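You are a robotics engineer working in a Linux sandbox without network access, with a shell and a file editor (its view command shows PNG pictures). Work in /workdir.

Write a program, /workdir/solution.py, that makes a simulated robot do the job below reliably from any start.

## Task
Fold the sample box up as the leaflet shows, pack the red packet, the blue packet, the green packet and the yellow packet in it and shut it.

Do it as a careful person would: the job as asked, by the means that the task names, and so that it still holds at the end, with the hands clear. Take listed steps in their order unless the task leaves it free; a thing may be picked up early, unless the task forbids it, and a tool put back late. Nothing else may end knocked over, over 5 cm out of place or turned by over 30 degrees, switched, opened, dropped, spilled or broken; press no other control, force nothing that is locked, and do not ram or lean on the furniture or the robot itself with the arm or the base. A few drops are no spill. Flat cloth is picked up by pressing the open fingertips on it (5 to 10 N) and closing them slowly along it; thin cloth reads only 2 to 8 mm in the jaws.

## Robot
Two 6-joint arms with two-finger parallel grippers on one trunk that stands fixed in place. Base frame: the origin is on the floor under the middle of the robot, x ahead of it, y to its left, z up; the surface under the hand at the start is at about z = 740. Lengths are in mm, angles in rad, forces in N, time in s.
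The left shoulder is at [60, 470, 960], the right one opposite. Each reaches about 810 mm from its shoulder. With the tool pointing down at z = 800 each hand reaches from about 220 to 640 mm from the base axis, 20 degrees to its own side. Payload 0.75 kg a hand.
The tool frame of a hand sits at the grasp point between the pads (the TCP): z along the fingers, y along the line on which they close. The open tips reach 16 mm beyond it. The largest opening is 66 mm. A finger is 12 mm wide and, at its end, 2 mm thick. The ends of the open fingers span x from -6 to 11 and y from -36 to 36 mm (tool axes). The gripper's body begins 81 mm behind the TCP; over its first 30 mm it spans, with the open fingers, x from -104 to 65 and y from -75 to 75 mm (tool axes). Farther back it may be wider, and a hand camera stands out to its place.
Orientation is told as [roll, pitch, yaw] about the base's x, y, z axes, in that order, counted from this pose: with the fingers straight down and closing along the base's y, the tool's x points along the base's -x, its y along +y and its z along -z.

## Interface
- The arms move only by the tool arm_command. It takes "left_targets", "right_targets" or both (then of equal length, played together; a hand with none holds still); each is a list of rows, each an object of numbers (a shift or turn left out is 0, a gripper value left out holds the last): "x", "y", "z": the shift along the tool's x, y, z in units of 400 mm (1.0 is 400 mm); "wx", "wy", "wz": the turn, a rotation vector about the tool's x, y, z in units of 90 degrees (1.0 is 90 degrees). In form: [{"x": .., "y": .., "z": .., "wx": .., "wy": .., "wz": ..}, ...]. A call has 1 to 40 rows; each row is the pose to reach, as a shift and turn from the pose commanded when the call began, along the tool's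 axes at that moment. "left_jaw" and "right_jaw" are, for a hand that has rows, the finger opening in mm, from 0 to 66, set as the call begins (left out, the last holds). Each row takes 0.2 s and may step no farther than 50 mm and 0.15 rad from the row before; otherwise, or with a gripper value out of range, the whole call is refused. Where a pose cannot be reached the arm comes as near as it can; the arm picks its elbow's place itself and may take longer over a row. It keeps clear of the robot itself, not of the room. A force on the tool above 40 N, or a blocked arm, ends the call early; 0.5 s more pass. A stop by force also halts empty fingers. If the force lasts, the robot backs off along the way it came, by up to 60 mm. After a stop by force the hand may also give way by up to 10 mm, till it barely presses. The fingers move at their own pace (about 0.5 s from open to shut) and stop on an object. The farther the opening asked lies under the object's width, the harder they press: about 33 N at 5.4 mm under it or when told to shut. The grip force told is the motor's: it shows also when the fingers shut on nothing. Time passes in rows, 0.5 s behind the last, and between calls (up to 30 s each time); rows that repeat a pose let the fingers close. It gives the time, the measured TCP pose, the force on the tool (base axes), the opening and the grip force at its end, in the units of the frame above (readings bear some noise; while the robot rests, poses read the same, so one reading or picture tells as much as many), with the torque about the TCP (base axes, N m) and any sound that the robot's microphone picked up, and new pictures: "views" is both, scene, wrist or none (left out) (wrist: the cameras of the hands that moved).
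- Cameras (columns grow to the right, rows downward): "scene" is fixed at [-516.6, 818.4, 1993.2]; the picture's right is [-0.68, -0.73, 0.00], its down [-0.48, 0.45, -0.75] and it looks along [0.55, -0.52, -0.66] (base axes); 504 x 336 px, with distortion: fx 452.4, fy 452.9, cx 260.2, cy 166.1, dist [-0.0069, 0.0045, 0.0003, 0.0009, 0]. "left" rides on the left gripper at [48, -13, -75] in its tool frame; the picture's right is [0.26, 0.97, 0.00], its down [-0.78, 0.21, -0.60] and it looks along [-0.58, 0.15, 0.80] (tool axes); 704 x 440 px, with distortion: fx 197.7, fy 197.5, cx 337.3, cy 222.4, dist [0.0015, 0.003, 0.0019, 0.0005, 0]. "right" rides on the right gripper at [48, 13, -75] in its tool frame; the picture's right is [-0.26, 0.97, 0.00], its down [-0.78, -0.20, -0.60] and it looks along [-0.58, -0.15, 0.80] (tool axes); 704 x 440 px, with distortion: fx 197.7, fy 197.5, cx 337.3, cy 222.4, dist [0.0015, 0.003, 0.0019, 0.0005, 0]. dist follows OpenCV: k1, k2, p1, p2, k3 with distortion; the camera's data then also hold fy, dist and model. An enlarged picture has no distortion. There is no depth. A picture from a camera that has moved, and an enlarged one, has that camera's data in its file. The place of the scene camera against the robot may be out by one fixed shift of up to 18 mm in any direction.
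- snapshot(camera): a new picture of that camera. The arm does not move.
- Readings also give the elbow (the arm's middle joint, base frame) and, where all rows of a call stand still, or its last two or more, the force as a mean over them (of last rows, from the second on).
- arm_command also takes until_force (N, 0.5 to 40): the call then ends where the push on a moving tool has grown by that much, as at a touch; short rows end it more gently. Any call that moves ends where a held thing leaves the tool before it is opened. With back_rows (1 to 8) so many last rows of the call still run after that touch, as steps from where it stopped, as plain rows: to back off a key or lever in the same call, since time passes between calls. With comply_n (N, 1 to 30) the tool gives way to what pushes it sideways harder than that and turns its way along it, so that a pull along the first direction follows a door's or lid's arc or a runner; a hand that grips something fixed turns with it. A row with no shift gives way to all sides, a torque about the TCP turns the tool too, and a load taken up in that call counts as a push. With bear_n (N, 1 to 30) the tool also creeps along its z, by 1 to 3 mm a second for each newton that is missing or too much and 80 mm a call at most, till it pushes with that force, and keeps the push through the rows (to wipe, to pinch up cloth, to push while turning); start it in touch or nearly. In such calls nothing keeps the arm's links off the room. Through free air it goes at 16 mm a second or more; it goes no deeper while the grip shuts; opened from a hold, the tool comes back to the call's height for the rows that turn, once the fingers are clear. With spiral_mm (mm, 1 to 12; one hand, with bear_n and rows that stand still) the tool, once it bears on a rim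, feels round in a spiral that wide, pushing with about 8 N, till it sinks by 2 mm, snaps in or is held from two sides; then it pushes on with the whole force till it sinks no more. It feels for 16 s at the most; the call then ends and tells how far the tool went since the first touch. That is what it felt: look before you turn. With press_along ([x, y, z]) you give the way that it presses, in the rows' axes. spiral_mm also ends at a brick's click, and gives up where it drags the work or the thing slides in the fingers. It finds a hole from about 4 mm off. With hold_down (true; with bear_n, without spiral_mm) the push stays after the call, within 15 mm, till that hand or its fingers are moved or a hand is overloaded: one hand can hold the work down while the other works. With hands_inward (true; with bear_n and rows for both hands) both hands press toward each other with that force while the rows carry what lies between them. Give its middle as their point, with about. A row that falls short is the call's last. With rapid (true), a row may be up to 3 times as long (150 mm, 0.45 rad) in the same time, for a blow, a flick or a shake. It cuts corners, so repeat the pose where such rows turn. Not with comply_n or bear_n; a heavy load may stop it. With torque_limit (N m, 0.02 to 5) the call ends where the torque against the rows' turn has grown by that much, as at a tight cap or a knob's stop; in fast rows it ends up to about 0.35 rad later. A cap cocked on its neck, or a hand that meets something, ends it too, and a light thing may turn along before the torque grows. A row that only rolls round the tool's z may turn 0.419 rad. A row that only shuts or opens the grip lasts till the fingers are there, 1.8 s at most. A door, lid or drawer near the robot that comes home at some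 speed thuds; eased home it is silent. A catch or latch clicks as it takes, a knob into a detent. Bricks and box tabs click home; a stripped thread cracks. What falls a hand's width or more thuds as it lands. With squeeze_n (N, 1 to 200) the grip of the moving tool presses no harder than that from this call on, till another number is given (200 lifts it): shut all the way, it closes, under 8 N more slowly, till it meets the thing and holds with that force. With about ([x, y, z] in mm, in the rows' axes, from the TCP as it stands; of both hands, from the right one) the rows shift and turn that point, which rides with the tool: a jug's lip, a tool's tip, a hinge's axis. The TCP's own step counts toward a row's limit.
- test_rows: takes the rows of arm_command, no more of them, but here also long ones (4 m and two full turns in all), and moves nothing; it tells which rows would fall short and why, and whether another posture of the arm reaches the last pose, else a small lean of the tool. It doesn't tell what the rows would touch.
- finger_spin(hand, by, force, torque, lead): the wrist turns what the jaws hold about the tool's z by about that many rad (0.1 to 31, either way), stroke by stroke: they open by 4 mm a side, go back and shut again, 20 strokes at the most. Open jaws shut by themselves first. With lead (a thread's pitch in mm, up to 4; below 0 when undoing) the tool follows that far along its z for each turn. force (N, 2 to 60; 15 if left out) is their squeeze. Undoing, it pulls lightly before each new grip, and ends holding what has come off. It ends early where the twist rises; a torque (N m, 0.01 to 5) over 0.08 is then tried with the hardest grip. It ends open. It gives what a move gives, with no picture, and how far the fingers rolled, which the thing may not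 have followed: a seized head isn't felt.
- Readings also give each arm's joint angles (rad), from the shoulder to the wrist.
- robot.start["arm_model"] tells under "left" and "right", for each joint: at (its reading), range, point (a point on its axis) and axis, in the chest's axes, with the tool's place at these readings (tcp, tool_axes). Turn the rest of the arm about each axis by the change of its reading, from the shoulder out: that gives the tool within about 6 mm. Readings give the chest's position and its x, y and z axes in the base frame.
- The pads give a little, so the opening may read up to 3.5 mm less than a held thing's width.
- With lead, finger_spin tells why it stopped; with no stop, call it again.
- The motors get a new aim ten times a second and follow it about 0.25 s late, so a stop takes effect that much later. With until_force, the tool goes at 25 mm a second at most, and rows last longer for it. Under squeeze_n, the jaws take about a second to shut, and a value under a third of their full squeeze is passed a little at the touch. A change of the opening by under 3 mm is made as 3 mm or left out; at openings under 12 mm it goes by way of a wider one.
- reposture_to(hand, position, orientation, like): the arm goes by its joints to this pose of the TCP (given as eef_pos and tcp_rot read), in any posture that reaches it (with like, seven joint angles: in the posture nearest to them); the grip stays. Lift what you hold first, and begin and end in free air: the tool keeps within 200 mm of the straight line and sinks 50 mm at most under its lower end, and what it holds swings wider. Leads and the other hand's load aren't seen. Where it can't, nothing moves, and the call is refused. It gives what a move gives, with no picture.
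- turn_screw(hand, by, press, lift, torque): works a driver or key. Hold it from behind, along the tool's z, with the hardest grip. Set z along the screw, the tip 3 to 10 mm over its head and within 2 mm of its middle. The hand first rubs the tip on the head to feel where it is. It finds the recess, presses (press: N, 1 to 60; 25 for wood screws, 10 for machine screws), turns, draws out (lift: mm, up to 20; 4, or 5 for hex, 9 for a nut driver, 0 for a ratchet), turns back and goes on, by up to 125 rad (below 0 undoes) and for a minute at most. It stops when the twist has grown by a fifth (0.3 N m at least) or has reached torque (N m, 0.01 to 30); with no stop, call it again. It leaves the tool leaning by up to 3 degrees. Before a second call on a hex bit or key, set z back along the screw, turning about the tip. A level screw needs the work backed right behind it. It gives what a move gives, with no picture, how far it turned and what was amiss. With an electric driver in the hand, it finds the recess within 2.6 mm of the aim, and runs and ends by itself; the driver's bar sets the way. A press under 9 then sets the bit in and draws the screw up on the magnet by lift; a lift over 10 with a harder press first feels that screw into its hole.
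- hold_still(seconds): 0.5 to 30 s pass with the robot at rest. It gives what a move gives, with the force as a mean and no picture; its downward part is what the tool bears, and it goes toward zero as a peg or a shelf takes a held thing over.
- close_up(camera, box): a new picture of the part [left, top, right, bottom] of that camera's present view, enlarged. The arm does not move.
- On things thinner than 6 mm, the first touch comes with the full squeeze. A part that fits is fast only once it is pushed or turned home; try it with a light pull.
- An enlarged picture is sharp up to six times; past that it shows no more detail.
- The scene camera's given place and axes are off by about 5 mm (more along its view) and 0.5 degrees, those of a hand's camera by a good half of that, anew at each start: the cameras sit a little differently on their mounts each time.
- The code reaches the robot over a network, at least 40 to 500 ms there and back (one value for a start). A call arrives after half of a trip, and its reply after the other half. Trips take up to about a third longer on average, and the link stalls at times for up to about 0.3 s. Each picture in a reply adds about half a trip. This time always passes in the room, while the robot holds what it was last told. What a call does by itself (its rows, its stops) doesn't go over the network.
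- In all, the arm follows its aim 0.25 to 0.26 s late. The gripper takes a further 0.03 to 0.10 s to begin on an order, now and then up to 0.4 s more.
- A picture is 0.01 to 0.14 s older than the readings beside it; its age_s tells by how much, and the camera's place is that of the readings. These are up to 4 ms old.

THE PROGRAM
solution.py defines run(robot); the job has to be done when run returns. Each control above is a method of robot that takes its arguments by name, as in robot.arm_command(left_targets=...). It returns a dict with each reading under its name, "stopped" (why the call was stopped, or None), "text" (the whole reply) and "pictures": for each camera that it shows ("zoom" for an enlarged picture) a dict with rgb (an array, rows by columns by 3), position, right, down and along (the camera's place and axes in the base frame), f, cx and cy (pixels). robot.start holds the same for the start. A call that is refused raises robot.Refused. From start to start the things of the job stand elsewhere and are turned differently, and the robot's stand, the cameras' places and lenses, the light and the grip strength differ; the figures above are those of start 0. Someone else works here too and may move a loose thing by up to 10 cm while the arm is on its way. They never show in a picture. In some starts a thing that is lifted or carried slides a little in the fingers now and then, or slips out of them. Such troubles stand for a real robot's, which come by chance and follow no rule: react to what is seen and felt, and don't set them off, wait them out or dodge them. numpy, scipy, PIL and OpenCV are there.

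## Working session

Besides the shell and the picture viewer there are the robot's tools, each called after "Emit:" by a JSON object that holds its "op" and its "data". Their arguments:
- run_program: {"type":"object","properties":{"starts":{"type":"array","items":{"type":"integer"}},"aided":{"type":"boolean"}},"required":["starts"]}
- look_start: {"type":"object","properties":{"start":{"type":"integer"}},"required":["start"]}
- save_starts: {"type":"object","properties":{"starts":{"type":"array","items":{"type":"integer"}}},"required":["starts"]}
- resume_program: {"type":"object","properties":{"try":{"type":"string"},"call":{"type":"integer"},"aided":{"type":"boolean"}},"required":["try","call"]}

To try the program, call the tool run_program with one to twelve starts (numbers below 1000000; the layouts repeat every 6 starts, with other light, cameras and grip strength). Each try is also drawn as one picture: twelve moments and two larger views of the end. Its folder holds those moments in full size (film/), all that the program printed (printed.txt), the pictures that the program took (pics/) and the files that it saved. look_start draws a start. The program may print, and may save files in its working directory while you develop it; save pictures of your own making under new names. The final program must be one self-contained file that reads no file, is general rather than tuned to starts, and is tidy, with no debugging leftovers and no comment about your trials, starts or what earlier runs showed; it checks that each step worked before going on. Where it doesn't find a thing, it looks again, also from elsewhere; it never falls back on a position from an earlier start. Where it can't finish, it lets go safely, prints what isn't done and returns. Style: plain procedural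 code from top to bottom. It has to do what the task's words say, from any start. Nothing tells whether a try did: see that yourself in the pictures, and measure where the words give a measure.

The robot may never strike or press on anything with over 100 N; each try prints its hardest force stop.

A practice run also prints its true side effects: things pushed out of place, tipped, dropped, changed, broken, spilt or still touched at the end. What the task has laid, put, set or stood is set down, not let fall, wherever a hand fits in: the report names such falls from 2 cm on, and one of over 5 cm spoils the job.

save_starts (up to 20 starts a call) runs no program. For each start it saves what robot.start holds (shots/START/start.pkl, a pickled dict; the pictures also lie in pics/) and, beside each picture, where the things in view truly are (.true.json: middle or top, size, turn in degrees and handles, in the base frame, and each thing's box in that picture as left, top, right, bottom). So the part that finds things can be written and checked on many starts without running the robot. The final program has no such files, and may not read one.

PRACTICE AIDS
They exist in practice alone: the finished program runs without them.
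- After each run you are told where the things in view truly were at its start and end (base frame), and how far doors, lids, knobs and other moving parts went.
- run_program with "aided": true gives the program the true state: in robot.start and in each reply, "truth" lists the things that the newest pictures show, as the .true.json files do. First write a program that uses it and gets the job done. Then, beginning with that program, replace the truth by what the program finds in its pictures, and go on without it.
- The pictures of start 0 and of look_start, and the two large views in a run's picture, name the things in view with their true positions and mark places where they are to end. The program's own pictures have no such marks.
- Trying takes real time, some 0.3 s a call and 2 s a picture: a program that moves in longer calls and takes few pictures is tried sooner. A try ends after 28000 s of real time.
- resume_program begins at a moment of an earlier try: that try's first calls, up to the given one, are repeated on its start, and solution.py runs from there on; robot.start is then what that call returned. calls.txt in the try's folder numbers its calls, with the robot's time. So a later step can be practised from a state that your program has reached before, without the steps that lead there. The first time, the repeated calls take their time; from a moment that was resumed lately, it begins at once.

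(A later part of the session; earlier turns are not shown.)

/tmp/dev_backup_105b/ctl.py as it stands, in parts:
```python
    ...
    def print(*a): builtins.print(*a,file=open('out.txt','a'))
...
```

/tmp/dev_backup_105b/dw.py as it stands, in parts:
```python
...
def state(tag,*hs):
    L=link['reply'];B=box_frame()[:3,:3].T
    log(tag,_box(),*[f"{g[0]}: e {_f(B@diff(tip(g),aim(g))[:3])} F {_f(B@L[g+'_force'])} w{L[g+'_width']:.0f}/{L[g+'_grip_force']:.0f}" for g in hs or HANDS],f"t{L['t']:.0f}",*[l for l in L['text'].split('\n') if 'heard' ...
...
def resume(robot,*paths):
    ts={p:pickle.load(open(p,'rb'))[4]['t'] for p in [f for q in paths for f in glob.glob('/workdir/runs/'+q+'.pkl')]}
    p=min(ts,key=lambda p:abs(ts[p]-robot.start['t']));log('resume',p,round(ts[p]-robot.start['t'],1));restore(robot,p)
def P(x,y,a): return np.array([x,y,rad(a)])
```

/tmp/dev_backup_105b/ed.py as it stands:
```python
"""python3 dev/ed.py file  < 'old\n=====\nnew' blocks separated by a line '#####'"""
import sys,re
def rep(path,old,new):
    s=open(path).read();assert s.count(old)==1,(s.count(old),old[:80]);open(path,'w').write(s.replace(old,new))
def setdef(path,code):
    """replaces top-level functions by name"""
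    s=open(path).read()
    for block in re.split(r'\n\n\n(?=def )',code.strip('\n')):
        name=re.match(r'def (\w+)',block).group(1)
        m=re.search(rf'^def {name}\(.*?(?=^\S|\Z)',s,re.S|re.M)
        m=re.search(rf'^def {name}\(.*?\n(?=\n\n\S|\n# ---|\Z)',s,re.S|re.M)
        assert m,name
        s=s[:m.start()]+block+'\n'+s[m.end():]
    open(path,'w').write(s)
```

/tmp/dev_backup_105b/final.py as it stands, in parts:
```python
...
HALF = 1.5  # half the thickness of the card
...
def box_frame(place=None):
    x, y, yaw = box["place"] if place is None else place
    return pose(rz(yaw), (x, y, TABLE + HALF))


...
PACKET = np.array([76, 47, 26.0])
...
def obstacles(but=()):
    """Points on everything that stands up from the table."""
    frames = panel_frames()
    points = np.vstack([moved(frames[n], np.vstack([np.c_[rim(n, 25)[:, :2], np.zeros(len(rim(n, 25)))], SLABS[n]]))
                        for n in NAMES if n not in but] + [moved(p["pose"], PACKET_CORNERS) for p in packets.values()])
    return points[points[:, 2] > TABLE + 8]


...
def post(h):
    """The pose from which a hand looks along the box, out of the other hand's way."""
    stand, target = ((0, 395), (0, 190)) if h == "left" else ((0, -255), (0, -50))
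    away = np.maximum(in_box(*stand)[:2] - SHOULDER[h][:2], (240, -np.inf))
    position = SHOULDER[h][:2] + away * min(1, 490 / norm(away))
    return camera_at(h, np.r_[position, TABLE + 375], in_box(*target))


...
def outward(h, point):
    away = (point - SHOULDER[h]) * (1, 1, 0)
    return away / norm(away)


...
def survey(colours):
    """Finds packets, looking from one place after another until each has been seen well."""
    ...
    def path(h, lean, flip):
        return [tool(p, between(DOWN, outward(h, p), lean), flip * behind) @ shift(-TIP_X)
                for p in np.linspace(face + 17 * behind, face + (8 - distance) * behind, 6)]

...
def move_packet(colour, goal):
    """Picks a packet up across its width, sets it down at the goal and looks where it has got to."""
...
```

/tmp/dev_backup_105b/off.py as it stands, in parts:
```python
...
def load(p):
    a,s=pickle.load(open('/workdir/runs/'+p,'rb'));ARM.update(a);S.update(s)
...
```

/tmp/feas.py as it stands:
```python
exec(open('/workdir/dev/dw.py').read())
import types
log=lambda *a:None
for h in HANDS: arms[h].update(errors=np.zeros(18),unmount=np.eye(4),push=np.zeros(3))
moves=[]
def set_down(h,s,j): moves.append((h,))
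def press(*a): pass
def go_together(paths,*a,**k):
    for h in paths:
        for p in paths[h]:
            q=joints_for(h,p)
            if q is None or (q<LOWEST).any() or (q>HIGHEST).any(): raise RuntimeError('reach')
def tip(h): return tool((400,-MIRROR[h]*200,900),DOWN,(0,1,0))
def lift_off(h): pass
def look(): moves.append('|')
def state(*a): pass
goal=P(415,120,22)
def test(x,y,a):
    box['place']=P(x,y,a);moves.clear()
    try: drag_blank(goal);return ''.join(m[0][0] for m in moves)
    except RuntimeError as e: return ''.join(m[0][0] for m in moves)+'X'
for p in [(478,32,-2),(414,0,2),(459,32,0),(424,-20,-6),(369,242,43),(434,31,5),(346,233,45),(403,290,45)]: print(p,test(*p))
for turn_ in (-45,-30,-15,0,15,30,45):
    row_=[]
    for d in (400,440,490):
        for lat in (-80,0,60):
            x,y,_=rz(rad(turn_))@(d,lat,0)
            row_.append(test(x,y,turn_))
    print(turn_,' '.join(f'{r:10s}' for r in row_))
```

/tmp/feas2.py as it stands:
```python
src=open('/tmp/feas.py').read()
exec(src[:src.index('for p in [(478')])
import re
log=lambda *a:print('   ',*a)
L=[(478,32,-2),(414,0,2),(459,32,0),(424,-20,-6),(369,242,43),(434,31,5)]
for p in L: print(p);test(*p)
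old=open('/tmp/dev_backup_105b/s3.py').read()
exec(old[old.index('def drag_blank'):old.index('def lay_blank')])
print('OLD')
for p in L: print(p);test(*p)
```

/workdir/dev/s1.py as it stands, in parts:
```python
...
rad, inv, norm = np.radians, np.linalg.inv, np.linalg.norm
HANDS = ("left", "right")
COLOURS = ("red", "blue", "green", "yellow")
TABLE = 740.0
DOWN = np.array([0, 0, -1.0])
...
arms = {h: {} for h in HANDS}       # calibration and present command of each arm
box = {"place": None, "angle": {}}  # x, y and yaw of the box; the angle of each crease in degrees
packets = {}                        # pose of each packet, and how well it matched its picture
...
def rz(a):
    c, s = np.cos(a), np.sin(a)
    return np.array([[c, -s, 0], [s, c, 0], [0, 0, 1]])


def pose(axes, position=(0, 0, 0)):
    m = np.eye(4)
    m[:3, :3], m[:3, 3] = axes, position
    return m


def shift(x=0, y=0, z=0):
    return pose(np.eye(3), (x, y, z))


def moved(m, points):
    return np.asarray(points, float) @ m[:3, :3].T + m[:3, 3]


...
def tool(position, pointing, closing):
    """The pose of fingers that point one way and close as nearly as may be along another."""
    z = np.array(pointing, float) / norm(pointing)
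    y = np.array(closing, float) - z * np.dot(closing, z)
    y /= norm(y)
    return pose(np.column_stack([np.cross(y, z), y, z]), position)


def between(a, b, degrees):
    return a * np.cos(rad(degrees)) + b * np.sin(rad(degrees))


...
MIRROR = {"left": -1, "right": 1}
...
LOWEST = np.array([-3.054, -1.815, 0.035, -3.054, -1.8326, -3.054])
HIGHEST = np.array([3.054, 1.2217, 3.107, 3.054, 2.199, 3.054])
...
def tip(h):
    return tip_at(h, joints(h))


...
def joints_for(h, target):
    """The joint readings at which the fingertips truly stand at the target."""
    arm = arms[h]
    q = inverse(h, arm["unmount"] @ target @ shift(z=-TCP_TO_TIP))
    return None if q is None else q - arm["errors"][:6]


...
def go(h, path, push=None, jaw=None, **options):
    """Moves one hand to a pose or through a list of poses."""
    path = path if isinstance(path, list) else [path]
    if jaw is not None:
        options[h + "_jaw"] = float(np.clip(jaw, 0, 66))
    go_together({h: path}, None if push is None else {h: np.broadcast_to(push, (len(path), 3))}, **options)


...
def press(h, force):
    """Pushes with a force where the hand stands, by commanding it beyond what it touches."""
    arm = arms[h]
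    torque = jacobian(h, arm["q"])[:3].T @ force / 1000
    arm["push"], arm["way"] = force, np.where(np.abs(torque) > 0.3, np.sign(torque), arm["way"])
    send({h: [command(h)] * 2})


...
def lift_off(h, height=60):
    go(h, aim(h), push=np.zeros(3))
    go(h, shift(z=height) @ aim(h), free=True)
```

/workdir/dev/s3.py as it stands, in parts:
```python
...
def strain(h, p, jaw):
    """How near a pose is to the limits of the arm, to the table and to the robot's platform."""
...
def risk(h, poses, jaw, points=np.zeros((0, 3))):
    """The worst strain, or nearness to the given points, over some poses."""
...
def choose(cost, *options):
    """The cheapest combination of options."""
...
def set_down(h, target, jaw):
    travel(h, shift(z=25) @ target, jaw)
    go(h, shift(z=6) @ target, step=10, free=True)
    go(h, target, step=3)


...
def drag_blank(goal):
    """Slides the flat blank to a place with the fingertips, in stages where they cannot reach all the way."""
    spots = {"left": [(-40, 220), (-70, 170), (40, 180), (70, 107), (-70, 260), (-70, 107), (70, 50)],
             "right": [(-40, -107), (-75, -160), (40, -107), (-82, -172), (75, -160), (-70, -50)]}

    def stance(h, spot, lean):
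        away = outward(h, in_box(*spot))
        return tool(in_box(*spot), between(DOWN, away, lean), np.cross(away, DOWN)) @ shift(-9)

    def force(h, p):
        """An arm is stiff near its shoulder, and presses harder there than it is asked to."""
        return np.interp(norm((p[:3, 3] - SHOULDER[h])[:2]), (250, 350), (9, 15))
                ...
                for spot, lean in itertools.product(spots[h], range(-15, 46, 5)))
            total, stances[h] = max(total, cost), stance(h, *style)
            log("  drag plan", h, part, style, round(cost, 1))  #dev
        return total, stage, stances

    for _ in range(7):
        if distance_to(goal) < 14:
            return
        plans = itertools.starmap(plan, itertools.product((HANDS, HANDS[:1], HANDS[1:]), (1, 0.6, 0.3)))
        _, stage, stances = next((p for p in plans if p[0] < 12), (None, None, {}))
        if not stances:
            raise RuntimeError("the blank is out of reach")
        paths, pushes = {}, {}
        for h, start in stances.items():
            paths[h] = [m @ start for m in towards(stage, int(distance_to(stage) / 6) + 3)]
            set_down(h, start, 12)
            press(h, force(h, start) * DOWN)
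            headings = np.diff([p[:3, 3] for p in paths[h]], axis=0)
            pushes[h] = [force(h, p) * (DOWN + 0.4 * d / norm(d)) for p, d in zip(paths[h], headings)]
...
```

```bash
cd /workdir && python3 - <<'EOF'
import sys
sys.path.insert(0,'/workdir/dev')
from ed import *
rep('/workdir/dev/s3.py','''spots = {"left": [(-40, 220), (-70, 170), (40, 180), (70, 107), (-70, 260), (-70, 107), (70, 50)],
             "right": [(-40, -107), (-75, -160), (40, -107), (-82, -172), (75, -160), (-70, -50)]}''',
'''spots = {"left": [(40, 180), (-40, 220), (-70, 170), (70, 107), (-70, 260), (-70, 107), (70, 50)],
             "right": [(-75, -160), (-40, -107), (40, -107), (75, -160), (-70, -50), (70, -50)]}''')
EOF
python3 /tmp/feas2.py | head -18; python3 /tmp/feas.py
cat > /tmp/feas3.py <<'EOF'
exec(open('/workdir/dev/dw.py').read())
log=lambda *a:None
for h in HANDS: arms[h].update(errors=np.zeros(18),unmount=np.eye(4),push=np.zeros(3))
spots = (((-70, 60, 150), 5, 0, 0), ((-110, 120, 90), 25, 0.3, -60), ((-20, 90, 110), 15, -0.3, 50),
             ((20, 0, 130), 40, 0, -30), ((-100, -20, 100), 10, 0.25, -85), ((-60, 50, 70), 35, -0.25, 25))
def test(x,y,a):
    box['place']=P(x,y,a);out=''
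    for h in HANDS:
        s=-MIRROR[h]
        p=post(h);q=joints_for(h,p);out+=' '+('P' if strain(h,p,6)<np.inf else ('p' if q is not None and (q>LOWEST).all() and (q<HIGHEST).all() else '!'))
        for (x, y, z), lean, sideways, roll in spots:
            point = moved(box_frame(), (x, s * y - 40 * (s < 0), z))
            away, closing = outward(h, point), rz(box["place"][2] + rad(s * roll))[:, 1]
            for more in range(0, 60, 5):
                target = tool(point, between(DOWN, away, lean + more) + s * sideways * np.cross(away, DOWN), closing)
                q = joints_for(h, target)
                if q is not None and q[2] > 0.65:
                    out+=('0123456789ab'[more//5] if strain(h,target,6)<np.inf else ('w' if q[4]<0.22 else 'L' if ((q<LOWEST)|(q>HIGHEST)).any() else 'x'));break
            else: out+='-'
    return out
for p in [(478,32,-2),(414,0,2),(459,32,0),(424,-20,-6),(369,242,43),(434,31,5),(346,233,45),(403,290,45)]: print(p,test(*p))
for turn_ in (-45,-30,-15,0,15,30,45):
    row_=[]
    for d in (400,440,490):
        for lat in (-80,0,60):
            x,y,_=rz(rad(turn_))@(d,lat,0)
            row_.append(test(x,y,turn_))
    print(f'{turn_:3d}','|'.join(f'{r:10s}' for r in row_))
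EOF
python3 /tmp/feas3.py
```

```text
(478, 32, -2)
      drag plan left 1 [(40, 180), 5] 0.0
      drag plan right 1 [(-75, -160), 5] 0.0
(414, 0, 2)
      drag plan left 1 [(40, 180), 5] 0.0
      drag plan right 1 [(-75, -160), 5] 0.0
(459, 32, 0)
      drag plan left 1 [(40, 180), 5] 0.0
      drag plan right 1 [(-75, -160), 5] 0.0
(424, -20, -6)
      drag plan left 1 [(40, 180), 5] 0.0
      drag plan right 1 [(-75, -160), 5] 0.0
(369, 242, 43)
      drag plan left 1 [(40, 180), -5] 0.4
      drag plan right 1 [(-75, -160), 25] 1.3
(434, 31, 5)
      drag plan left 1 [(40, 180), 5] 0.0
      drag plan right 1 [(-75, -160), 5] 0.0
(478, 32, -2) lr|
(414, 0, 2) lr|
(459, 32, 0) lr|
(424, -20, -6) lr|
(369, 242, 43) lr|
(434, 31, 5) lr|
(346, 233, 45) lr|
(403, 290, 45) l|
-45 lr|lr|     lr|lr|     lr|lr|     r|lr|      lr|lr|     lr|lr|     r|lr|      r|lr|      lr|lr|    
-30 lr|lr|     lr|lr|     lr|        lr|lr|     lr|        lr|        lr|lr|     lr|        lr|       
-15 lr|        lr|        lr|        lr|        lr|        lr|        lr|        lr|        lr|       
0 lr|        lr|        lr|        lr|        lr|        lr|        lr|        lr|        lr|       
15 lr|        lr|        lr|        lr|        lr|        lr|        lr|        lr|        lr|       
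30 lr|        lr|        lr|        lr|        lr|        lr|        lr|        lr|        lr|lr|    
45 lr|        lr|        lr|        lr|        lr|lr|     l|         l|         l|         l|        
(478, 32, -2)  P000000 P000000
(414, 0, 2)  P000000 P000000
(459, 32, 0)  P000000 P000000
(424, -20, -6)  P000000 P000000
(369, 242, 43)  P000w00 P505w40
(434, 31, 5)  P000000 P000000
(346, 233, 45)  P000w00 P404330
(403, 290, 45)  P000w00 P81x-74
-45  P809-x4 P0L0x0L| P606-61 P000w0x| P505440 P000w00| Pb3---L P0x000L| P809-x3 P000w0x| P707-61 P000w00| P-6---- P000w0L| P-3---- P000w00| Pa2--9x P000w00
-30  P605wx0 P000w00| P302230 P000w00| P100010 P000w00| P707-x2 P000w00| P504w50 P000w00| P302230 P000w00| Pa2---L P000w00| P707-72 P000w00| P505w50 P000w00
-15  P201140 P000w00| P000000 P000w00| P000000 P000w00| P402350 P000w00| P100010 P000w00| P000000 P000w00| P605w70 P000w00| P302230 P000w00| P100010 P000000
  0  P000010 P000w00| P000000 P000000| P000000 P000000| P000010 P000w00| P000000 P000000| P000000 P000000| P100030 P000000| P000000 P000000| P000000 P000000
 15  P000000 P000000| P000w00 P000000| P000w00 P000010| P000000 P000000| P000w00 P000000| P000w00 P200020| P000000 P000000| P000000 P100020| P000w00 P302340
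 30  P000w00 P000000| P000w00 P201020| P000w00 P403340| P000w00 P101010| P000w00 P303330| P000w00 P505w60| P000w00 P404330| P000w00 P606w60| P000w00 P808-82
 45  P000w00 P404320| P000w0x P505w40| p000w0x P707-x1| P000w00 P606w40| P000w00 P708-72| p000w0x P91x-xx| P000w00 P81x-74| P000w00 Pa2--aL| p000w0x P-4----
```

```bash
cd /workdir && python3 - <<'EOF'
import sys
sys.path.insert(0,'/workdir/dev')
from ed import *
rep('/workdir/dev/s3.py','''        plans = itertools.starmap(plan, itertools.product((HANDS, HANDS[:1], HANDS[1:]), (1, 0.6, 0.3)))
        _, stage, stances = next((p for p in plans if p[0] < 12), (None, None, {}))
''','''        ways = [(HANDS, 1), (HANDS, 0.6), (HANDS, 0.3), (["left"], 0.4), (["right"], 0.4)]
        _, stage, stances = next((p for p in itertools.starmap(plan, ways) if p[0] < 12), (None, None, {}))
''')
rep('/workdir/dev/s2.py','''            for more in range(0, 60, 5):
                target = tool(point, between(DOWN, away, lean + more) + s * sideways * np.cross(away, DOWN), closing)
                q = joints_for(h, target)
                if q is not None and q[2] > 0.65:
''','''            for nearer, more in itertools.product((0, 60, -60, 120), (*range(0, 60, 5), -10, -20, -30)):
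                pointing = between(DOWN, away, lean + more) + s * sideways * np.cross(away, DOWN)
                target = tool(point - nearer * away, pointing, closing)
                if strain(h, target, 6) < np.inf and joints_for(h, target)[2] > 0.65:
''')
EOF
python3 /tmp/feas.py
cat > /tmp/feas3.py <<'EOF'
exec(open('/workdir/dev/dw.py').read())
log=lambda *a:None
for h in HANDS: arms[h].update(errors=np.zeros(18),unmount=np.eye(4),push=np.zeros(3))
spots = (((-70, 60, 150), 5, 0, 0), ((-110, 120, 90), 25, 0.3, -60), ((-20, 90, 110), 15, -0.3, 50),
             ((20, 0, 130), 40, 0, -30), ((-100, -20, 100), 10, 0.25, -85), ((-60, 50, 70), 35, -0.25, 25))
def test(x,y,a):
    box['place']=P(x,y,a);out=''
    for h in HANDS:
        s=-MIRROR[h]
        out+=' '+h[0]
        for (x, y, z), lean, sideways, roll in spots:
            point = moved(box_frame(), (x, s * y - 40 * (s < 0), z))
            away, closing = outward(h, point), rz(box["place"][2] + rad(s * roll))[:, 1]
            for nearer, more in itertools.product((0, 60, -60, 120), (*range(0, 60, 5), -10, -20, -30)):
                pointing = between(DOWN, away, lean + more) + s * sideways * np.cross(away, DOWN)
                target = tool(point - nearer * away, pointing, closing)
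                if strain(h, target, 6) < np.inf and joints_for(h, target)[2] > 0.65:
                    out+=f' {more}'+(f'/{nearer}' if nearer else '');break
            else: out+=' -'
    return out
for p in [(478,32,-2),(414,0,2),(459,32,0),(424,-20,-6),(369,242,43),(434,31,5),(346,233,45),(403,290,45)]: print(p,test(*p))
for turn_ in (-45,-20,20,45):
    for d,lat in ((400,-80),(440,0),(490,60),(490,-80)):
            x,y,_=rz(rad(turn_))@(d,lat,0)
            print(turn_,d,lat,test(x,y,turn_))
EOF
python3 /tmp/feas3.py
```

```text
(478, 32, -2) lr|
(414, 0, 2) lr|
(459, 32, 0) lr|
(424, -20, -6) lr|
(369, 242, 43) lr|
(434, 31, 5) lr|
(346, 233, 45) lr|
(403, 290, 45) l|lr|
-45 lr|lr|     lr|lr|     lr|lr|     r|lr|lr|   lr|lr|     lr|lr|     r|lr|      r|lr|      lr|lr|    
-30 lr|lr|     lr|lr|     lr|        lr|lr|     lr|        lr|        lr|lr|     lr|        lr|       
-15 lr|        lr|        lr|        lr|        lr|        lr|        lr|        lr|        lr|       
0 lr|        lr|        lr|        lr|        lr|        lr|        lr|        lr|        lr|       
15 lr|        lr|        lr|        lr|        lr|        lr|        lr|        lr|        lr|       
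30 lr|        lr|        lr|        lr|        lr|        lr|        lr|        lr|        lr|lr|    
45 lr|        lr|        lr|        lr|        lr|lr|     l|lr|      l|lr|      l|lr|      l|lr|     
(478, 32, -2)  l 0 0 0 0 0 0 r 0 0 0 0 0 0
(414, 0, 2)  l 0 0 0 0 0 0 r 0 0 0 0 0 0
(459, 32, 0)  l 0 0 0 0 0 0 r 0 0 0 0 0 0
(424, -20, -6)  l 0 0 0 0 0 0 r 0 0 0 0 0 0
(369, 242, 43)  l 0 0 0 -10 0 0 r 25 0 25 0/60 20 0
(434, 31, 5)  l 0 0 0 0 0 0 r 0 0 0 0 0 0
(346, 233, 45)  l 0 0 0 -10 0 0 r 20 0 20 15 15 0
(403, 290, 45)  l 0 0 0 -10 0 0 r 40 5 25/60 0/120 35 20
-45 400 -80  l 40 0 45 0/120 25/60 20 r 0 -10 0 -10 0 -20
-45 440 0  l 40 0 45 0/120 20/60 15 r 0 0 0 -10 0 -20
-45 490 60  l 50 10 35/60 10/120 45 0/60 r 0 0 0 -10 0 0
-45 490 -80  l 50/60 30 30/120 - 30/120 0/120 r 0 0 0 -10 0 -20
-20 400 -80  l 20 0 10 15 25 0 r 0 0 0 -10 0 0
-20 440 0  l 10 0 5 5 15 0 r 0 0 0 -10 0 0
-20 490 60  l 10 0 10 5 10 0 r 0 0 0 -10 0 0
-20 490 -80  l 35 0 30 15/60 45 10 r 0 0 0 -10 0 0
20 400 -80  l 0 0 0 0 0 0 r 0 0 0 0 0 0
20 440 0  l 0 0 0 -10 0 0 r 5 0 0 0 5 0
20 490 60  l 0 0 0 -10 0 0 r 25 0 20 0/60 25 0
20 490 -80  l 0 0 0 0 0 0 r 5 0 0 0 0 0
45 400 -80  l 0 0 0 -10 0 0 r 20 0 20 15 10 0
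45 440 0  l 0 0 0 -10 0 0 r 35 0 40 15/60 35 10
45 490 60  l 0 0 0 -10 0 -10 r 40/60 20 45/60 20/120 40/60 15/60
45 490 -80  l 0 0 0 -10 0 0 r 40 5 25/60 0/120 35 20
```

```bash
cd /workdir; python3 - <<'EOF'
import json,glob
for s in range(6):
    things={}
    for f in glob.glob(f'shots/{s}/**/*.true.json',recursive=True):
        d=json.load(open(f))
        for t in (d if isinstance(d,list) else d.get('things',d.get('truth',[]))):
            things[t['name']]=t
    print(s,' '.join(f"{n}:({t['centre'][0]:.0f},{t['centre'][1]:.0f},{t.get('yaw',0):.0f})" for n,t in things.items() if 'centre' in t and ('sample box ' not in n)))
EOF
cat > /tmp/feas4.py <<'EOF'
exec(open('/workdir/dev/dw.py').read())
log=lambda *a:None
for h in HANDS: arms[h].update(errors=np.zeros(18),unmount=np.eye(4),push=np.zeros(3))
class Got(Exception): pass
def park(h):
    import sys
    raise Got(sys._getframe(1).f_code.co_name[0]+('l' if h=='right' else 'r'))
box['place']=P(410,-25,15)
box['angle']={'near side':88,'far side':88,'near front ear':89,'far front ear':89,'near back ear':89,'far back ear':89,'front':90,'top':88,'inner':92,'back':30,'lid':5,'tuck':82,'near wing':85,'far wing':85}
goal=box_frame()@shift(43,33,HALF)
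import sys
flat=sys.argv[1]=='flat'
if flat: box['angle']={};goal=shift(480,-220,TABLE+1)
def test(x,y,a):
    packets.clear();packets['red']={'pose':pose(rz(rad(a)),(x,y,TABLE+1))}
    try: move_packet('red',goal)
    except Got as g: return {'mr':'R','ml':'L','dr':'r','dl':'l'}[str(g)]
    except RuntimeError: return '.'
xs=range(200,760,50)
print('      ',' '.join(f'{x:4d}' for x in xs))
for y in range(-600,301,50): print(f'{y:5d} ',' '.join(''.join(test(x,y,a) for a in (0,45,90,135)) for x in xs),flush=True)
EOF
(python3 /tmp/feas4.py flat > /tmp/f4a.txt &  python3 /tmp/feas4.py up > /tmp/f4b.txt; wait); cat /tmp/f4a.txt /tmp/f4b.txt
```

```text
0 sample box:(478,32,-2) red packet:(391,-224,9) blue packet:(383,-301,-2) green packet:(496,-220,4) yellow packet:(574,-291,-6)
1 sample box:(414,0,2) red packet:(400,-215,3) blue packet:(336,-303,5) green packet:(517,-230,-2) yellow packet:(477,-335,14)
2 sample box:(459,32,0) red packet:(394,-263,4) blue packet:(415,-341,-5) green packet:(582,-241,7) yellow packet:(524,-324,4)
3 sample box:(424,-20,-6) red packet:(396,-264,-5) blue packet:(323,-343,10) green packet:(527,-253,28) yellow packet:(515,-344,9)
4 sample box:(369,242,43) red packet:(400,-16,22) blue packet:(493,-61,70) green packet:(516,71,43) yellow packet:(564,16,44)
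5 sample box:(434,31,5) red packet:(390,-234,2) blue packet:(394,-327,-23) green packet:(519,-279,6) yellow packet:(525,-378,19)
        200  250  300  350  400  450  500  550  600  650  700  750
 -600  RR.R RR.R RRRR RRRR RRRR RRRR RRRR RRRR RRRR RRrR Rr.R ....
 -550  RR.R RR.R RRRR RRRR RRRR RRRR RRRR RRRR RRRR RRRR RrrR ....
 -500  RR.R RR.R RRRR RRRR RRRR RRRR RRRR RRRR RRRR RRRR RRrR ....
 -450  RR.R RR.R RRRR RRRR RRRR RRRR RRRR RRRR RRRR RRRR RRrR ....
 -400  RR.R RR.R RRRR RRRR RRRR RRRR RRRR RRRR RRRR RRRR RRrR ....
 -350  RR.R RR.R RRRR RRRR RRRR RRRR RRRR RRRR RRRR RRrR RR.r ....
 -300  RR.R RR.R RRRR RRRR RRRR RRRR RRRR RRRR RRRR RRrR RR.. ....
 -250  RR.R RR.R RRRR RRRR RRRR RRRR RRRR RRRR RRRR RRrr R... ....
 -200  RR.R RR.R RRRR RRRR RRRR RRRR RRRR RRRR RRRR RRrr .... ....
 -150  RR.R RR.R RRRR RRRR RRRR RRRR RRRR RRRR RRRr RR.. .... ....
 -100  RR.R RR.R RRRR RRRR RRRR RRRR RRRR RRRr RRr. .... .... ....
  -50  RR.R RR.R RRRR RRRR RRRR RRRR RRR. RRRr .R.. .... .... ....
    0  RR.R RR.R RRRR RRRR RRRR RRR. RRRl .R.l .... .... .... ....
   50  RR.R RR.R RRRR RRRR RRRl .RRl lRll .lll .l.l .... .... ....
  100  ...R l.lR lRRl lRRl lRRl llll llll llll .lll .l.l .... ....
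  150  .... l.l. l.R. llll llll llll llll llll llll .l.l .... ....
  200  .... l.l. l.l. llll llll llll llll llll llll llll .l.. ....
  250  .... l.l. l.l. llll llll llll llll llll llll llll .l.l ....
  300  .... l.l. l.l. llll llll llll llll llll llll llll llll ....
        200  250  300  350  400  450  500  550  600  650  700  750
 -600  RR.R RR.R RRRR RRRR RRRR RRRR RRRR RRRR RRRR RRrR Rr.R ....
 -550  RR.R RR.R RRRR RRRR RRRR RRRR RRRR RRRR RRRR RRRR RrrR ....
 -500  RR.R RR.R RRRR RRRR RRRR .RRR RRRR RRRR RRRR RRRR RRrR ....
 -450  RR.R RR.R RRRR RRRR RRRR RRRR RRRR RRRR RRRR RRrR RRrR ....
 -400  RR.R RR.R RRRR RRRR RRRR RRRR RRRR RRRR RRRR RRRR RRrR ....
 -350  RR.R RR.R RRRR RRRR RRRR RRRR RRRR RRRR RRRR RRrR RR.r ....
 -300  RR.R RR.R RRRR RRRR RRRR RRRR RRRR RRRR RRRR RRrR RR.. ....
 -250  RR.R RR.R RRRR RRRR RRRR RRRR RRRR RRRR RRRR RRrr R... ....
 -200  RR.R RR.R RRRR RRRR RRRR RRRR RRRR RRRR RRRR RRrr .... ....
 -150  RR.R RR.R RRRR RRRR RRRR RRRR RRRR RRRR RRRr .R.. .... ....
 -100  RR.R RR.R RRRR RRRR RRRR RRRR RRRR RRRr rRr. .... .... ....
  -50  RL.R RL.R RRRR RRRR RRRR RRRR RRRL RRRr .... .... .... ....
    0  LL.R RL.R RLLR RRLR RRRR RRLL RRlL .l.l .... .... .... ....
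   50  .L.R R..L RRRR LRLR LRRL LRRL LR.l Ll.L .... .... .... ....
  100  .... .... r..l llRL LLLL LLLl .L.l .lLl Ll.L .l.. .... ....
  150  .... .... .... .... ..L. .... .l.l .LL. L.LL Ll.L .... ....
  200  .... .... .... .... .... .... .... LLLl LLLL LllL .l.. ....
  250  .... .... .... .... .... .... L... LLLL LLLL LllL Ll.l ....
  300  .... .... .... .... .... .... L..L LLLL LLLL LLlL LllL ....
```

```bash
cd /workdir && grep -n "checkpoint 0[0-3]" runs/100_start58/out.txt; sed -n '/STEP 1 /,/STEP 3 /p' runs/100_start58/out.txt | cut -c1-170 | head -70
```

```text
2:checkpoint 00 call 0 t0
9:checkpoint 01 call 41 t108
53:checkpoint 02 call 129 t288
65:checkpoint 03 call 164 t365
=== STEP 1 clear a place for it
checkpoint 01 call 41 t108
  survey right 530 -280 red at 402,-17,23 match 0.61 err 0.2,-3.2,0.8 z753 age0 c45
  survey right 530 -280 blue at 498,-59,69 match 0.75 err 3.2,0.3,-0.7 z753 age0 c45
  survey right 530 -280 green at 522,71,43 match 0.61 err 3.7,-2.0,-0.2 z753 age0 c45
  survey right 530 -280 yellow at 570,17,45 match 0.58 err 3.4,-0.9,1.0 z753 age0 c45
  choose move_packet ('right', 10, 1, 0) 0.5
  confirm red at 404,-15,21 match 0.89 err 1.7,-1.0,-1.3 z753 age0 c49
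  grip  box 369,242,43 r: e -3,-1,-4 F -5,-2,2 w46/4 t128
  carry  box 369,242,43 r: e -2,1,-2 F 0,1,-3 w46/5 t130
  carry  box 369,242,43 r: e -1,-0,-2 F 6,-1,-2 w46/4 t133
  carry  box 369,242,43 r: e -1,-1,-3 F 0,-0,2 w46/4 t134
  carry  box 369,242,43 r: e 0,-1,1 F -2,0,7 w46/5 t136
  confirm red at 477,-191,0 match 0.90 err 2.4,-0.4,0.0 z753 age0 c60
  choose move_packet ('right', 20, 1, 0) 1.4
  confirm blue at 495,-59,70 match 0.91 err -0.2,0.2,-0.0 z753 age0 c64
  grip  box 369,242,43 r: e -1,-0,-2 F 1,-0,1 w46/8 t152
  carry  box 369,242,43 r: e -1,1,-1 F 1,-0,-3 w46/8 t154
  carry  box 369,242,43 r: e 1,0,0 F 6,-1,-2 w46/8 t157
  carry  box 369,242,43 r: e -1,0,-2 F 1,-1,2 w46/8 t158
  carry  box 369,242,43 r: e -0,0,1 F -3,0,4 w46/8 t160
  confirm blue at 541,-256,-1 match 0.77 err 1.2,-1.4,-0.8 z753 age0 c75
  choose draw_nearer ('left', 21, 1) 0.7
  raked  box 369,242,43 l: e 1,0,-4 F 1,-0,-0 w0/25 t185
  survey right 400 -280 green at 447,-32,60 match 0.68 err 3.5,-3.2,0.0 z753 age0 c86
  choose move_packet ('right', 10, 1, 0) 1.0
  confirm green at 443,-33,59 match 0.71 err -0.2,-3.7,-1.4 z753 age0 c90
  grip  box 369,242,43 r: e -1,-0,-2 F 2,-0,3 w46/4 t213
  carry  box 369,242,43 r: e -2,1,-2 F 1,0,-2 w46/4 t214
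  carry  box 369,242,43 r: e 1,0,-0 F -8,2,0 w46/4 t217
  carry  box 369,242,43 r: e -1,-0,0 F -0,-0,1 w46/5 t219
  carry  box 369,242,43 r: e -1,-0,1 F -3,1,6 w46/4 t220
  confirm green at 576,-191,1 match 0.81 err 5.3,-0.4,-0.3 z753 age0 c101
  choose draw_nearer ('left', 35, 1) 1.6
  raked  box 369,242,43 l: e 0,-1,0 F 1,7,0 w0/26 t245
  survey right 530 -280 yellow at 515,-88,68 match 0.67 err 3.6,0.2,0.8 z753 age0 c114
  choose move_packet ('right', 28, 1, 0) 2.0
  confirm yellow at 513,-88,68 match 0.59 err 1.6,0.0,0.9 z753 age0 c118
  grip  box 369,242,43 r: e -1,1,-1 F -0,0,2 w46/7 t276
  carry  box 369,242,43 r: e 1,1,-1 F 1,-0,-3 w46/7 t277
  carry  box 369,242,43 r: e -0,-0,-1 F -8,-0,1 w46/7 t281
  carry  box 369,242,43 r: e -0,-0,-1 F -2,-0,2 w46/7 t282
  carry  box 369,242,43 r: e 2,-1,7 F -9,0,7 w46/6 t284
  confirm yellow at 582,-118,1 match 0.87 err 2.3,0.8,0.7 z753 age0 c129
=== STEP 2 lay it within reach
checkpoint 02 call 129 t288
  choose drag_blank ((40, 180), 5) 1.9
  choose drag_blank ((-75, -160), 30) 2.0
STOP stopped in row 9 (left hand): the force on the tool passed its limit at 40 N (the readings are from after the stop); the commanded pose is now the measured one []
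MISHAP lay_blank stopped in row 9 (left hand): the force on the tool passed its limit at 40 N (the readings are from after the stop); the commanded pose is now the measur
  mishap  box 392,188,34 l: e 0,0,0 F 1,-5,0 w12/0 r: e 0,0,0 F -5,-2,2 w12/0 t309
look err -1.1,-0.1,0.3  | 0.01 |  box 392,191,34 c146 t327 r228 cpu10
  choose drag_blank ((40, 180), 5) 1.4
  choose drag_blank ((-75, -160), 20) 0.9
dragged  box 417,127,24 l: e -1,4,-1 F -3,14,19 w12/1 r: e -1,-10,-1 F 5,3,10 w12/0 t349
look err -1.1,-0.2,-0.2  | 0.0 |  box 417,126,24 c164 t365 r257 cpu11
=== STEP 3 fold up the far side
```

```bash
cd /workdir && cat > solution.py <<'EOF'
exec(open('/workdir/dev/dw.py').read())
def fingertip(h, point, lean):
    away = outward(h, point)
    return tool(point, between(DOWN, away, lean), np.cross(away, DOWN)) @ shift(-9)
def slide(colour, pull, distance, force=6, hands=HANDS):
    middle, around = moved(packets[colour]["pose"], (0, 0, PACKET[2])), obstacles()
    def path(h, lean):
        start = fingertip(h, middle - 8 * outward(h, middle), lean)
        return [shift(*pull * d) @ start for d in np.linspace(0, distance, 14)]
    h, lean = choose(lambda h, lean: lean / 30 + risk(h, path(h, lean), 12, around), hands, range(5, 56, 5))
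    park(HANDS[h == "left"])
    set_down(h, path(h, lean)[0], 12)
    state(' set',h)
    press(h, force * DOWN)
    state(' pressed',h)
    go(h, path(h, lean)[1:], push=force * (DOWN + 0.4 * pull), rest=1)
    state(' slid',h)
    log(' wanted',middle+pull*distance)
    go(h, tip(h), push=2*DOWN)
    lift_off(h)
    survey([colour])
@guarded
def run(robot):
    resume(robot,'100_start58/ck_01')
    survey(COLOURS)
    slide('yellow',np.array([0.8,-0.6,0]),70)
    p=packets['yellow']['pose'][:3,3]
    slide('yellow',np.array([0.6,0.8,0]),40)
    p=packets['yellow']['pose'][:3,3]
    slide('yellow',-outward('right',p)*0+np.array([0,-1.0,0]),130)
    p=packets['green']['pose'][:3,3]
    slide('green',np.array([1.0,0,0]),80)
    p=packets['green']['pose'][:3,3]
    slide('green',-outward('right',p),110)
    log('END')
EOF
```

```text
(no output)
```

Emit:
{"op": "resume_program", "data": {"try": "100_start58", "call": 41, "aided": true}}

```text
start 58: the program ran to its end; ended at 127 s after 10 calls; force stops 1, the hardest at 40 N; side effects: cork pack yellow is still touched; picture: runs/106_start58/film.png
truly, at the start (base frame, mm): sample box middle [369.0, 242.0, 741.0], turned 43.0 degrees; red packet middle [400.0, -16.0, 753.0], turned 22.0 degrees; sample box inside top [368.0, 243.0, 743.0], turned 43.0 degrees; blue packet middle [493.0, -61.0, 753.0], turned 70.0 degrees; green packet middle [516.0, 71.0, 753.0], turned 43.0 degrees; yellow packet middle [564.0, 16.0, 753.0], turned 44.0 degrees; sample box right side middle [462.0, 328.0, 741.0], turned to 0.0 degrees (shut 90.0, open 0.0); leaflet middle [546.0, 482.0, 873.0], turned -43.0 degrees; sample box right back ear middle [390.0, 406.0, 741.0], turned to 0.0 degrees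 (shut 90.0, open 0.0); sample box back wall middle [297.0, 320.0, 741.0], turned to -0.0 degrees (shut 90.0, open 0.0); sample box right front ear middle [535.0, 249.0, 741.0], turned to -0.0 degrees (shut 90.0, open 0.0); sample box front wall middle [442.0, 164.0, 741.0], turned to -0.0 degrees (shut 90.0, open 0.0); sample box wall top middle [461.0, 143.0, 741.0], turned to -0.0 degrees (shut 90.0, open 0.0); sample box right lid wing middle [311.0, 476.0, 741.0], turned to 0.0 degrees (shut 90.0, open 0.0); sample box inner wall middle [480.0, 123.0, 741.0], turned to -0.0 degrees (shut 90.0, open 0.0); sample box lid middle [228.0, 395.0, 741.0], turned to 0.0 degrees (shut 90.0, open 0.0)
truly, at the end (base frame, mm): sample box middle [369.0, 242.0, 741.0], turned 43.0 degrees; red packet middle [400.0, -16.0, 753.0], turned 22.0 degrees; sample box inside top [368.0, 243.0, 743.0], turned 43.0 degrees; blue packet middle [493.0, -61.0, 753.0], turned 70.0 degrees; green packet middle [516.0, 71.0, 753.0], turned 43.0 degrees; yellow packet middle [565.0, 18.0, 753.0], turned 44.0 degrees; sample box inner wall middle [480.0, 123.0, 741.0], turned to -0.0 degrees (shut 90.0, open 0.0); sample box wall top middle [461.0, 143.0, 741.0], turned to -0.0 degrees (shut 90.0, open 0.0); sample box front wall middle [442.0, 164.0, 741.0], turned to -0.0 degrees (shut 90.0, open 0.0); sample box left front ear middle [350.0, 77.0, 741.0], turned to -0.0 degrees (shut 90.0, open 0.0); sample box right front ear middle [535.0, 249.0, 741.0], turned to -0.0 degrees (shut 90.0, open 0.0); sample box left side middle [276.0, 156.0, 741.0], turned to 0.0 degrees (shut 90.0, open 0.0); sample box right lid wing middle [311.0, 476.0, 741.0], turned to 0.0 degrees (shut 90.0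, open 0.0); sample box lid middle [228.0, 395.0, 741.0], turned to 0.0 degrees (shut 90.0, open 0.0); sample box right side middle [462.0, 328.0, 741.0], turned to 0.0 degrees (shut 90.0, open 0.0); sample box lid flap middle [162.0, 466.0, 741.0], turned to 0.0 degrees (shut 90.0, open 0.0)
truly, parts that move: sample box right side turns from 90 (shut) to 0 (open) degrees: 0 at the start, 0 to 0 on the way, 0 at the end; sample box right back ear turns from 90 (shut) to 0 (open) degrees: 0 at the start, 0 to 0 on the way, 0 at the end; sample box back wall turns from 90 (shut) to 0 (open) degrees: -0 at the start, -0 to -0 on the way, -0 at the end; sample box right front ear turns from 90 (shut) to 0 (open) degrees: -0 at the start, -0 to -0 on the way, -0 at the end; sample box front wall turns from 90 (shut) to 0 (open) degrees: -0 at the start, -0 to -0 on the way, -0 at the end; sample box wall top turns from 90 (shut) to 0 (open) degrees: -0 at the start, -0 to -0 on the way, -0 at the end; sample box right lid wing turns from 90 (shut) to 0 (open) degrees: 0 at the start, 0 to 0 on the way, 0 at the end; sample box inner wall turns from 90 (shut) to 0 (open) degrees: -0 at the start, -0 to -0 on the way, -0 at the end
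```

```bash
cd /workdir && cut -c1-220 runs/106_start58/out.txt
```

```text
resume /workdir/runs/100_start58/ck_01.pkl -0.5
  survey right 530 -280 red at 403,-17,23 match 0.61 err 0.6,-2.6,0.8 z753 age0 c45
  survey right 530 -280 blue at 498,-59,69 match 0.75 err 2.7,-0.2,-0.7 z753 age0 c45
  survey right 530 -280 green at 522,71,46 match 0.61 err 3.9,-1.4,2.7 z753 age0 c45
  survey right 530 -280 yellow at 572,19,46 match 0.61 err 5.8,0.9,1.7 z753 age0 c45
  choose slide ('right', 45) 2.7
 set  box 369,242,43 r: e 0,2,1 F -8,-0,1 w12/0 t124
 pressed  box 369,242,43 r: e -0,1,-1 F -1,-1,8 w12/0 t125
STOP stopped in row 3 (right hand): the force on the tool passed its limit at 40 N (the readings are from after the stop); the commanded pose is now the measured one []
aceback (most recent call last):
  File "<string>", line 61, in run
  File "solution.py", line 26, in run
    slide('yellow',np.array([0.8,-0.6,0]),70)
    ~~~~~^^^^^^^^^^^^^^^^^^^^^^^^^^^^^^^^^^^^
  File "solution.py", line 16, in slide
    go(h, path(h, lean)[1:], push=force * (DOWN + 0.4 * pull), rest=1)
    ~~^^^^^^^^^^^^^^^^^^^^^^^^^^^^^^^^^^^^^^^^^^^^^^^^^^^^^^^^^^^^^^^^
  File "/workdir/dev/s1.py", line 322, in go
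    go_together({h: path}, None if push is None else {h: np.broadcast_to(push, (len(path), 3))}, **options)
    ~~~~~~~~~~~^^^^^^^^^^^^^^^^^^^^^^^^^^^^^^^^^^^^^^^^^^^^^^^^^^^^^^^^^^^^^^^^^^^^^^^^^^^^^^^^^^^^^^^^^^^^
  File "/workdir/dev/s1.py", line 311, in go_together
    raise RuntimeError(early)
RuntimeError: stopped in row 3 (right hand): the force on the tool passed its limit at 40 N (the readings are from after the stop); the commanded pose is now the measured one
```

```bash
cd /workdir && python3 - <<'EOF'
s=open('solution.py').read()
a=s.index("    slide('yellow',np.array([0.8")
s=s[:a]+'''    p=packets['yellow']['pose'][:3,3]
    slide('yellow',-outward('right',p),30,hands=['right'])
    p=packets['green']['pose'][:3,3]
    slide('green',-outward('right',p),30,hands=['right'])
    p=packets['yellow']['pose'][:3,3]
    slide('yellow',np.array([0,-1.0,0]),60,hands=['left'])
    log('END')
'''
open('solution.py','w').write(s)
EOF
```

```text
(no output)
```

Emit:
{"op": "resume_program", "data": {"try": "100_start58", "call": 41, "aided": true}}

```text
start 58: the program ran to its end; ended at 232 s after 50 calls; force stops 0; side effects: none; picture: runs/107_start58/film.png
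truly, at the start (base frame, mm): sample box middle [369.0, 242.0, 741.0], turned 43.0 degrees; red packet middle [400.0, -16.0, 753.0], turned 22.0 degrees; sample box inside top [368.0, 243.0, 743.0], turned 43.0 degrees; blue packet middle [493.0, -61.0, 753.0], turned 70.0 degrees; green packet middle [516.0, 71.0, 753.0], turned 43.0 degrees; yellow packet middle [564.0, 16.0, 753.0], turned 44.0 degrees; sample box right side middle [462.0, 328.0, 741.0], turned to 0.0 degrees (shut 90.0, open 0.0); leaflet middle [546.0, 482.0, 873.0], turned -43.0 degrees; sample box right back ear middle [390.0, 406.0, 741.0], turned to 0.0 degrees (shut 90.0, open 0.0); sample box back wall middle [297.0, 320.0, 741.0], turned to -0.0 degrees (shut 90.0, open 0.0); sample box right front ear middle [535.0, 249.0, 741.0], turned to -0.0 degrees (shut 90.0, open 0.0); sample box front wall middle [442.0, 164.0, 741.0], turned to -0.0 degrees (shut 90.0, open 0.0); sample box wall top middle [461.0, 143.0, 741.0], turned to -0.0 degrees (shut 90.0, open 0.0); sample box right lid wing middle [311.0, 476.0, 741.0], turned to 0.0 degrees (shut 90.0, open 0.0); sample box inner wall middle [480.0, 123.0, 741.0], turned to -0.0 degrees (shut 90.0, open 0.0); sample box lid middle [228.0, 395.0, 741.0], turned to 0.0 degrees (shut 90.0, open 0.0)
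truly, at the end (base frame, mm): sample box middle [369.0, 242.0, 741.0], turned 43.0 degrees; red packet middle [400.0, -16.0, 753.0], turned 22.0 degrees; sample box inside top [368.0, 243.0, 743.0], turned 43.0 degrees; blue packet middle [471.0, -87.0, 753.0], turned 53.0 degrees; green packet middle [498.0, 47.0, 753.0], turned 43.0 degrees; yellow packet middle [549.0, -54.0, 753.0], turned 44.0 degrees; sample box right lid wing middle [311.0, 476.0, 741.0], turned to 0.0 degrees (shut 90.0, open 0.0); sample box lid middle [228.0, 395.0, 741.0], turned to 0.0 degrees (shut 90.0, open 0.0); sample box lid flap middle [162.0, 466.0, 741.0], turned to 0.0 degrees (shut 90.0, open 0.0); sample box right back ear middle [390.0, 406.0, 741.0], turned to 0.0 degrees (shut 90.0, open 0.0); sample box back wall middle [297.0, 320.0, 741.0], turned to -0.0 degrees (shut 90.0, open 0.0); leaflet middle [546.0, 482.0, 873.0], turned -43.0 degrees; sample box right side middle [462.0, 328.0, 741.0], turned to 0.0 degrees (shut 90.0, open 0.0); sample box left back ear middle [204.0, 234.0, 741.0], turned to 0.0 degrees (shut 90.0, open 0.0); sample box left side middle [276.0, 156.0, 741.0], turned to 0.0 degrees (shut 90.0, open 0.0)
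truly, parts that move: sample box right side turns from 90 (shut) to 0 (open) degrees: 0 at the start, 0 to 0 on the way, 0 at the end; sample box right back ear turns from 90 (shut) to 0 (open) degrees: 0 at the start, 0 to 0 on the way, 0 at the end; sample box back wall turns from 90 (shut) to 0 (open) degrees: -0 at the start, -0 to -0 on the way, -0 at the end; sample box right front ear turns from 90 (shut) to 0 (open) degrees: -0 at the start, -0 to -0 on the way, -0 at the end; sample box front wall turns from 90 (shut) to 0 (open) degrees: -0 at the start, -0 to -0 on the way, -0 at the end; sample box wall top turns from 90 (shut) to 0 (open) degrees: -0 at the start, -0 to -0 on the way, -0 at the end; sample box right lid wing turns from 90 (shut) to 0 (open) degrees: 0 at the start, 0 to 0 on the way, 0 at the end; sample box inner wall turns from 90 (shut) to 0 (open) degrees: -0 at the start, -0 to -0 on the way, -0 at the end
```

```bash
cd /workdir && cut -c1-220 runs/107_start58/out.txt
```

```text
resume /workdir/runs/100_start58/ck_01.pkl -0.5
  survey right 530 -280 red at 403,-17,23 match 0.62 err 0.6,-2.8,0.8 z753 age0 c45
  survey right 530 -280 blue at 497,-60,71 match 0.74 err 2.2,-0.7,0.7 z753 age0 c45
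  survey right 530 -280 green at 522,71,44 match 0.61 err 4.0,-1.6,1.2 z753 age0 c45
  survey right 530 -280 yellow at 571,19,45 match 0.61 err 5.0,1.2,1.0 z753 age0 c45
  choose slide ('right', 40) 2.1
 set  box 369,242,43 r: e 0,5,1 F -9,0,3 w12/0 t124
 pressed  box 369,242,43 r: e -1,4,-1 F -5,-1,9 w12/0 t125
 slid  box 369,242,43 r: e -1,4,-1 F 8,0,2 w12/0 t128
 wanted [549.4  -1.8 767. ]
  survey right 450 -450 yellow at 547,-5,45 match 0.46 err 1.2,-3.8,0.0 z753 age0 c67
  choose slide ('right', 40) 2.4
 set  box 369,242,43 r: e 1,4,3 F -5,-0,1 w12/0 t183
 pressed  box 369,242,43 r: e -1,3,-1 F 3,1,7 w12/1 t184
 slid  box 369,242,43 r: e -2,1,-1 F 9,1,2 w12/0 t187
 wanted [502.6  48.3 767. ]
  survey right 400 -280 green at 501,45,47 match 0.57 err 0.9,-3.6,4.1 z753 age0 c77
  choose slide ('left', 40) 2.8
 set  box 369,242,43 l: e -4,1,-1 F -1,7,2 w12/0 t209
 pressed  box 369,242,43 l: e -3,-0,-1 F -1,1,7 w12/0 t210
 slid  box 369,242,43 l: e -3,1,-1 F 3,10,6 w12/1 t213
 wanted [547.2 -65.1 767. ]
  survey right 530 -280 yellow at 553,-56,46 match 0.53 err 1.6,-3.4,2.4 z753 age0 c91
END
```

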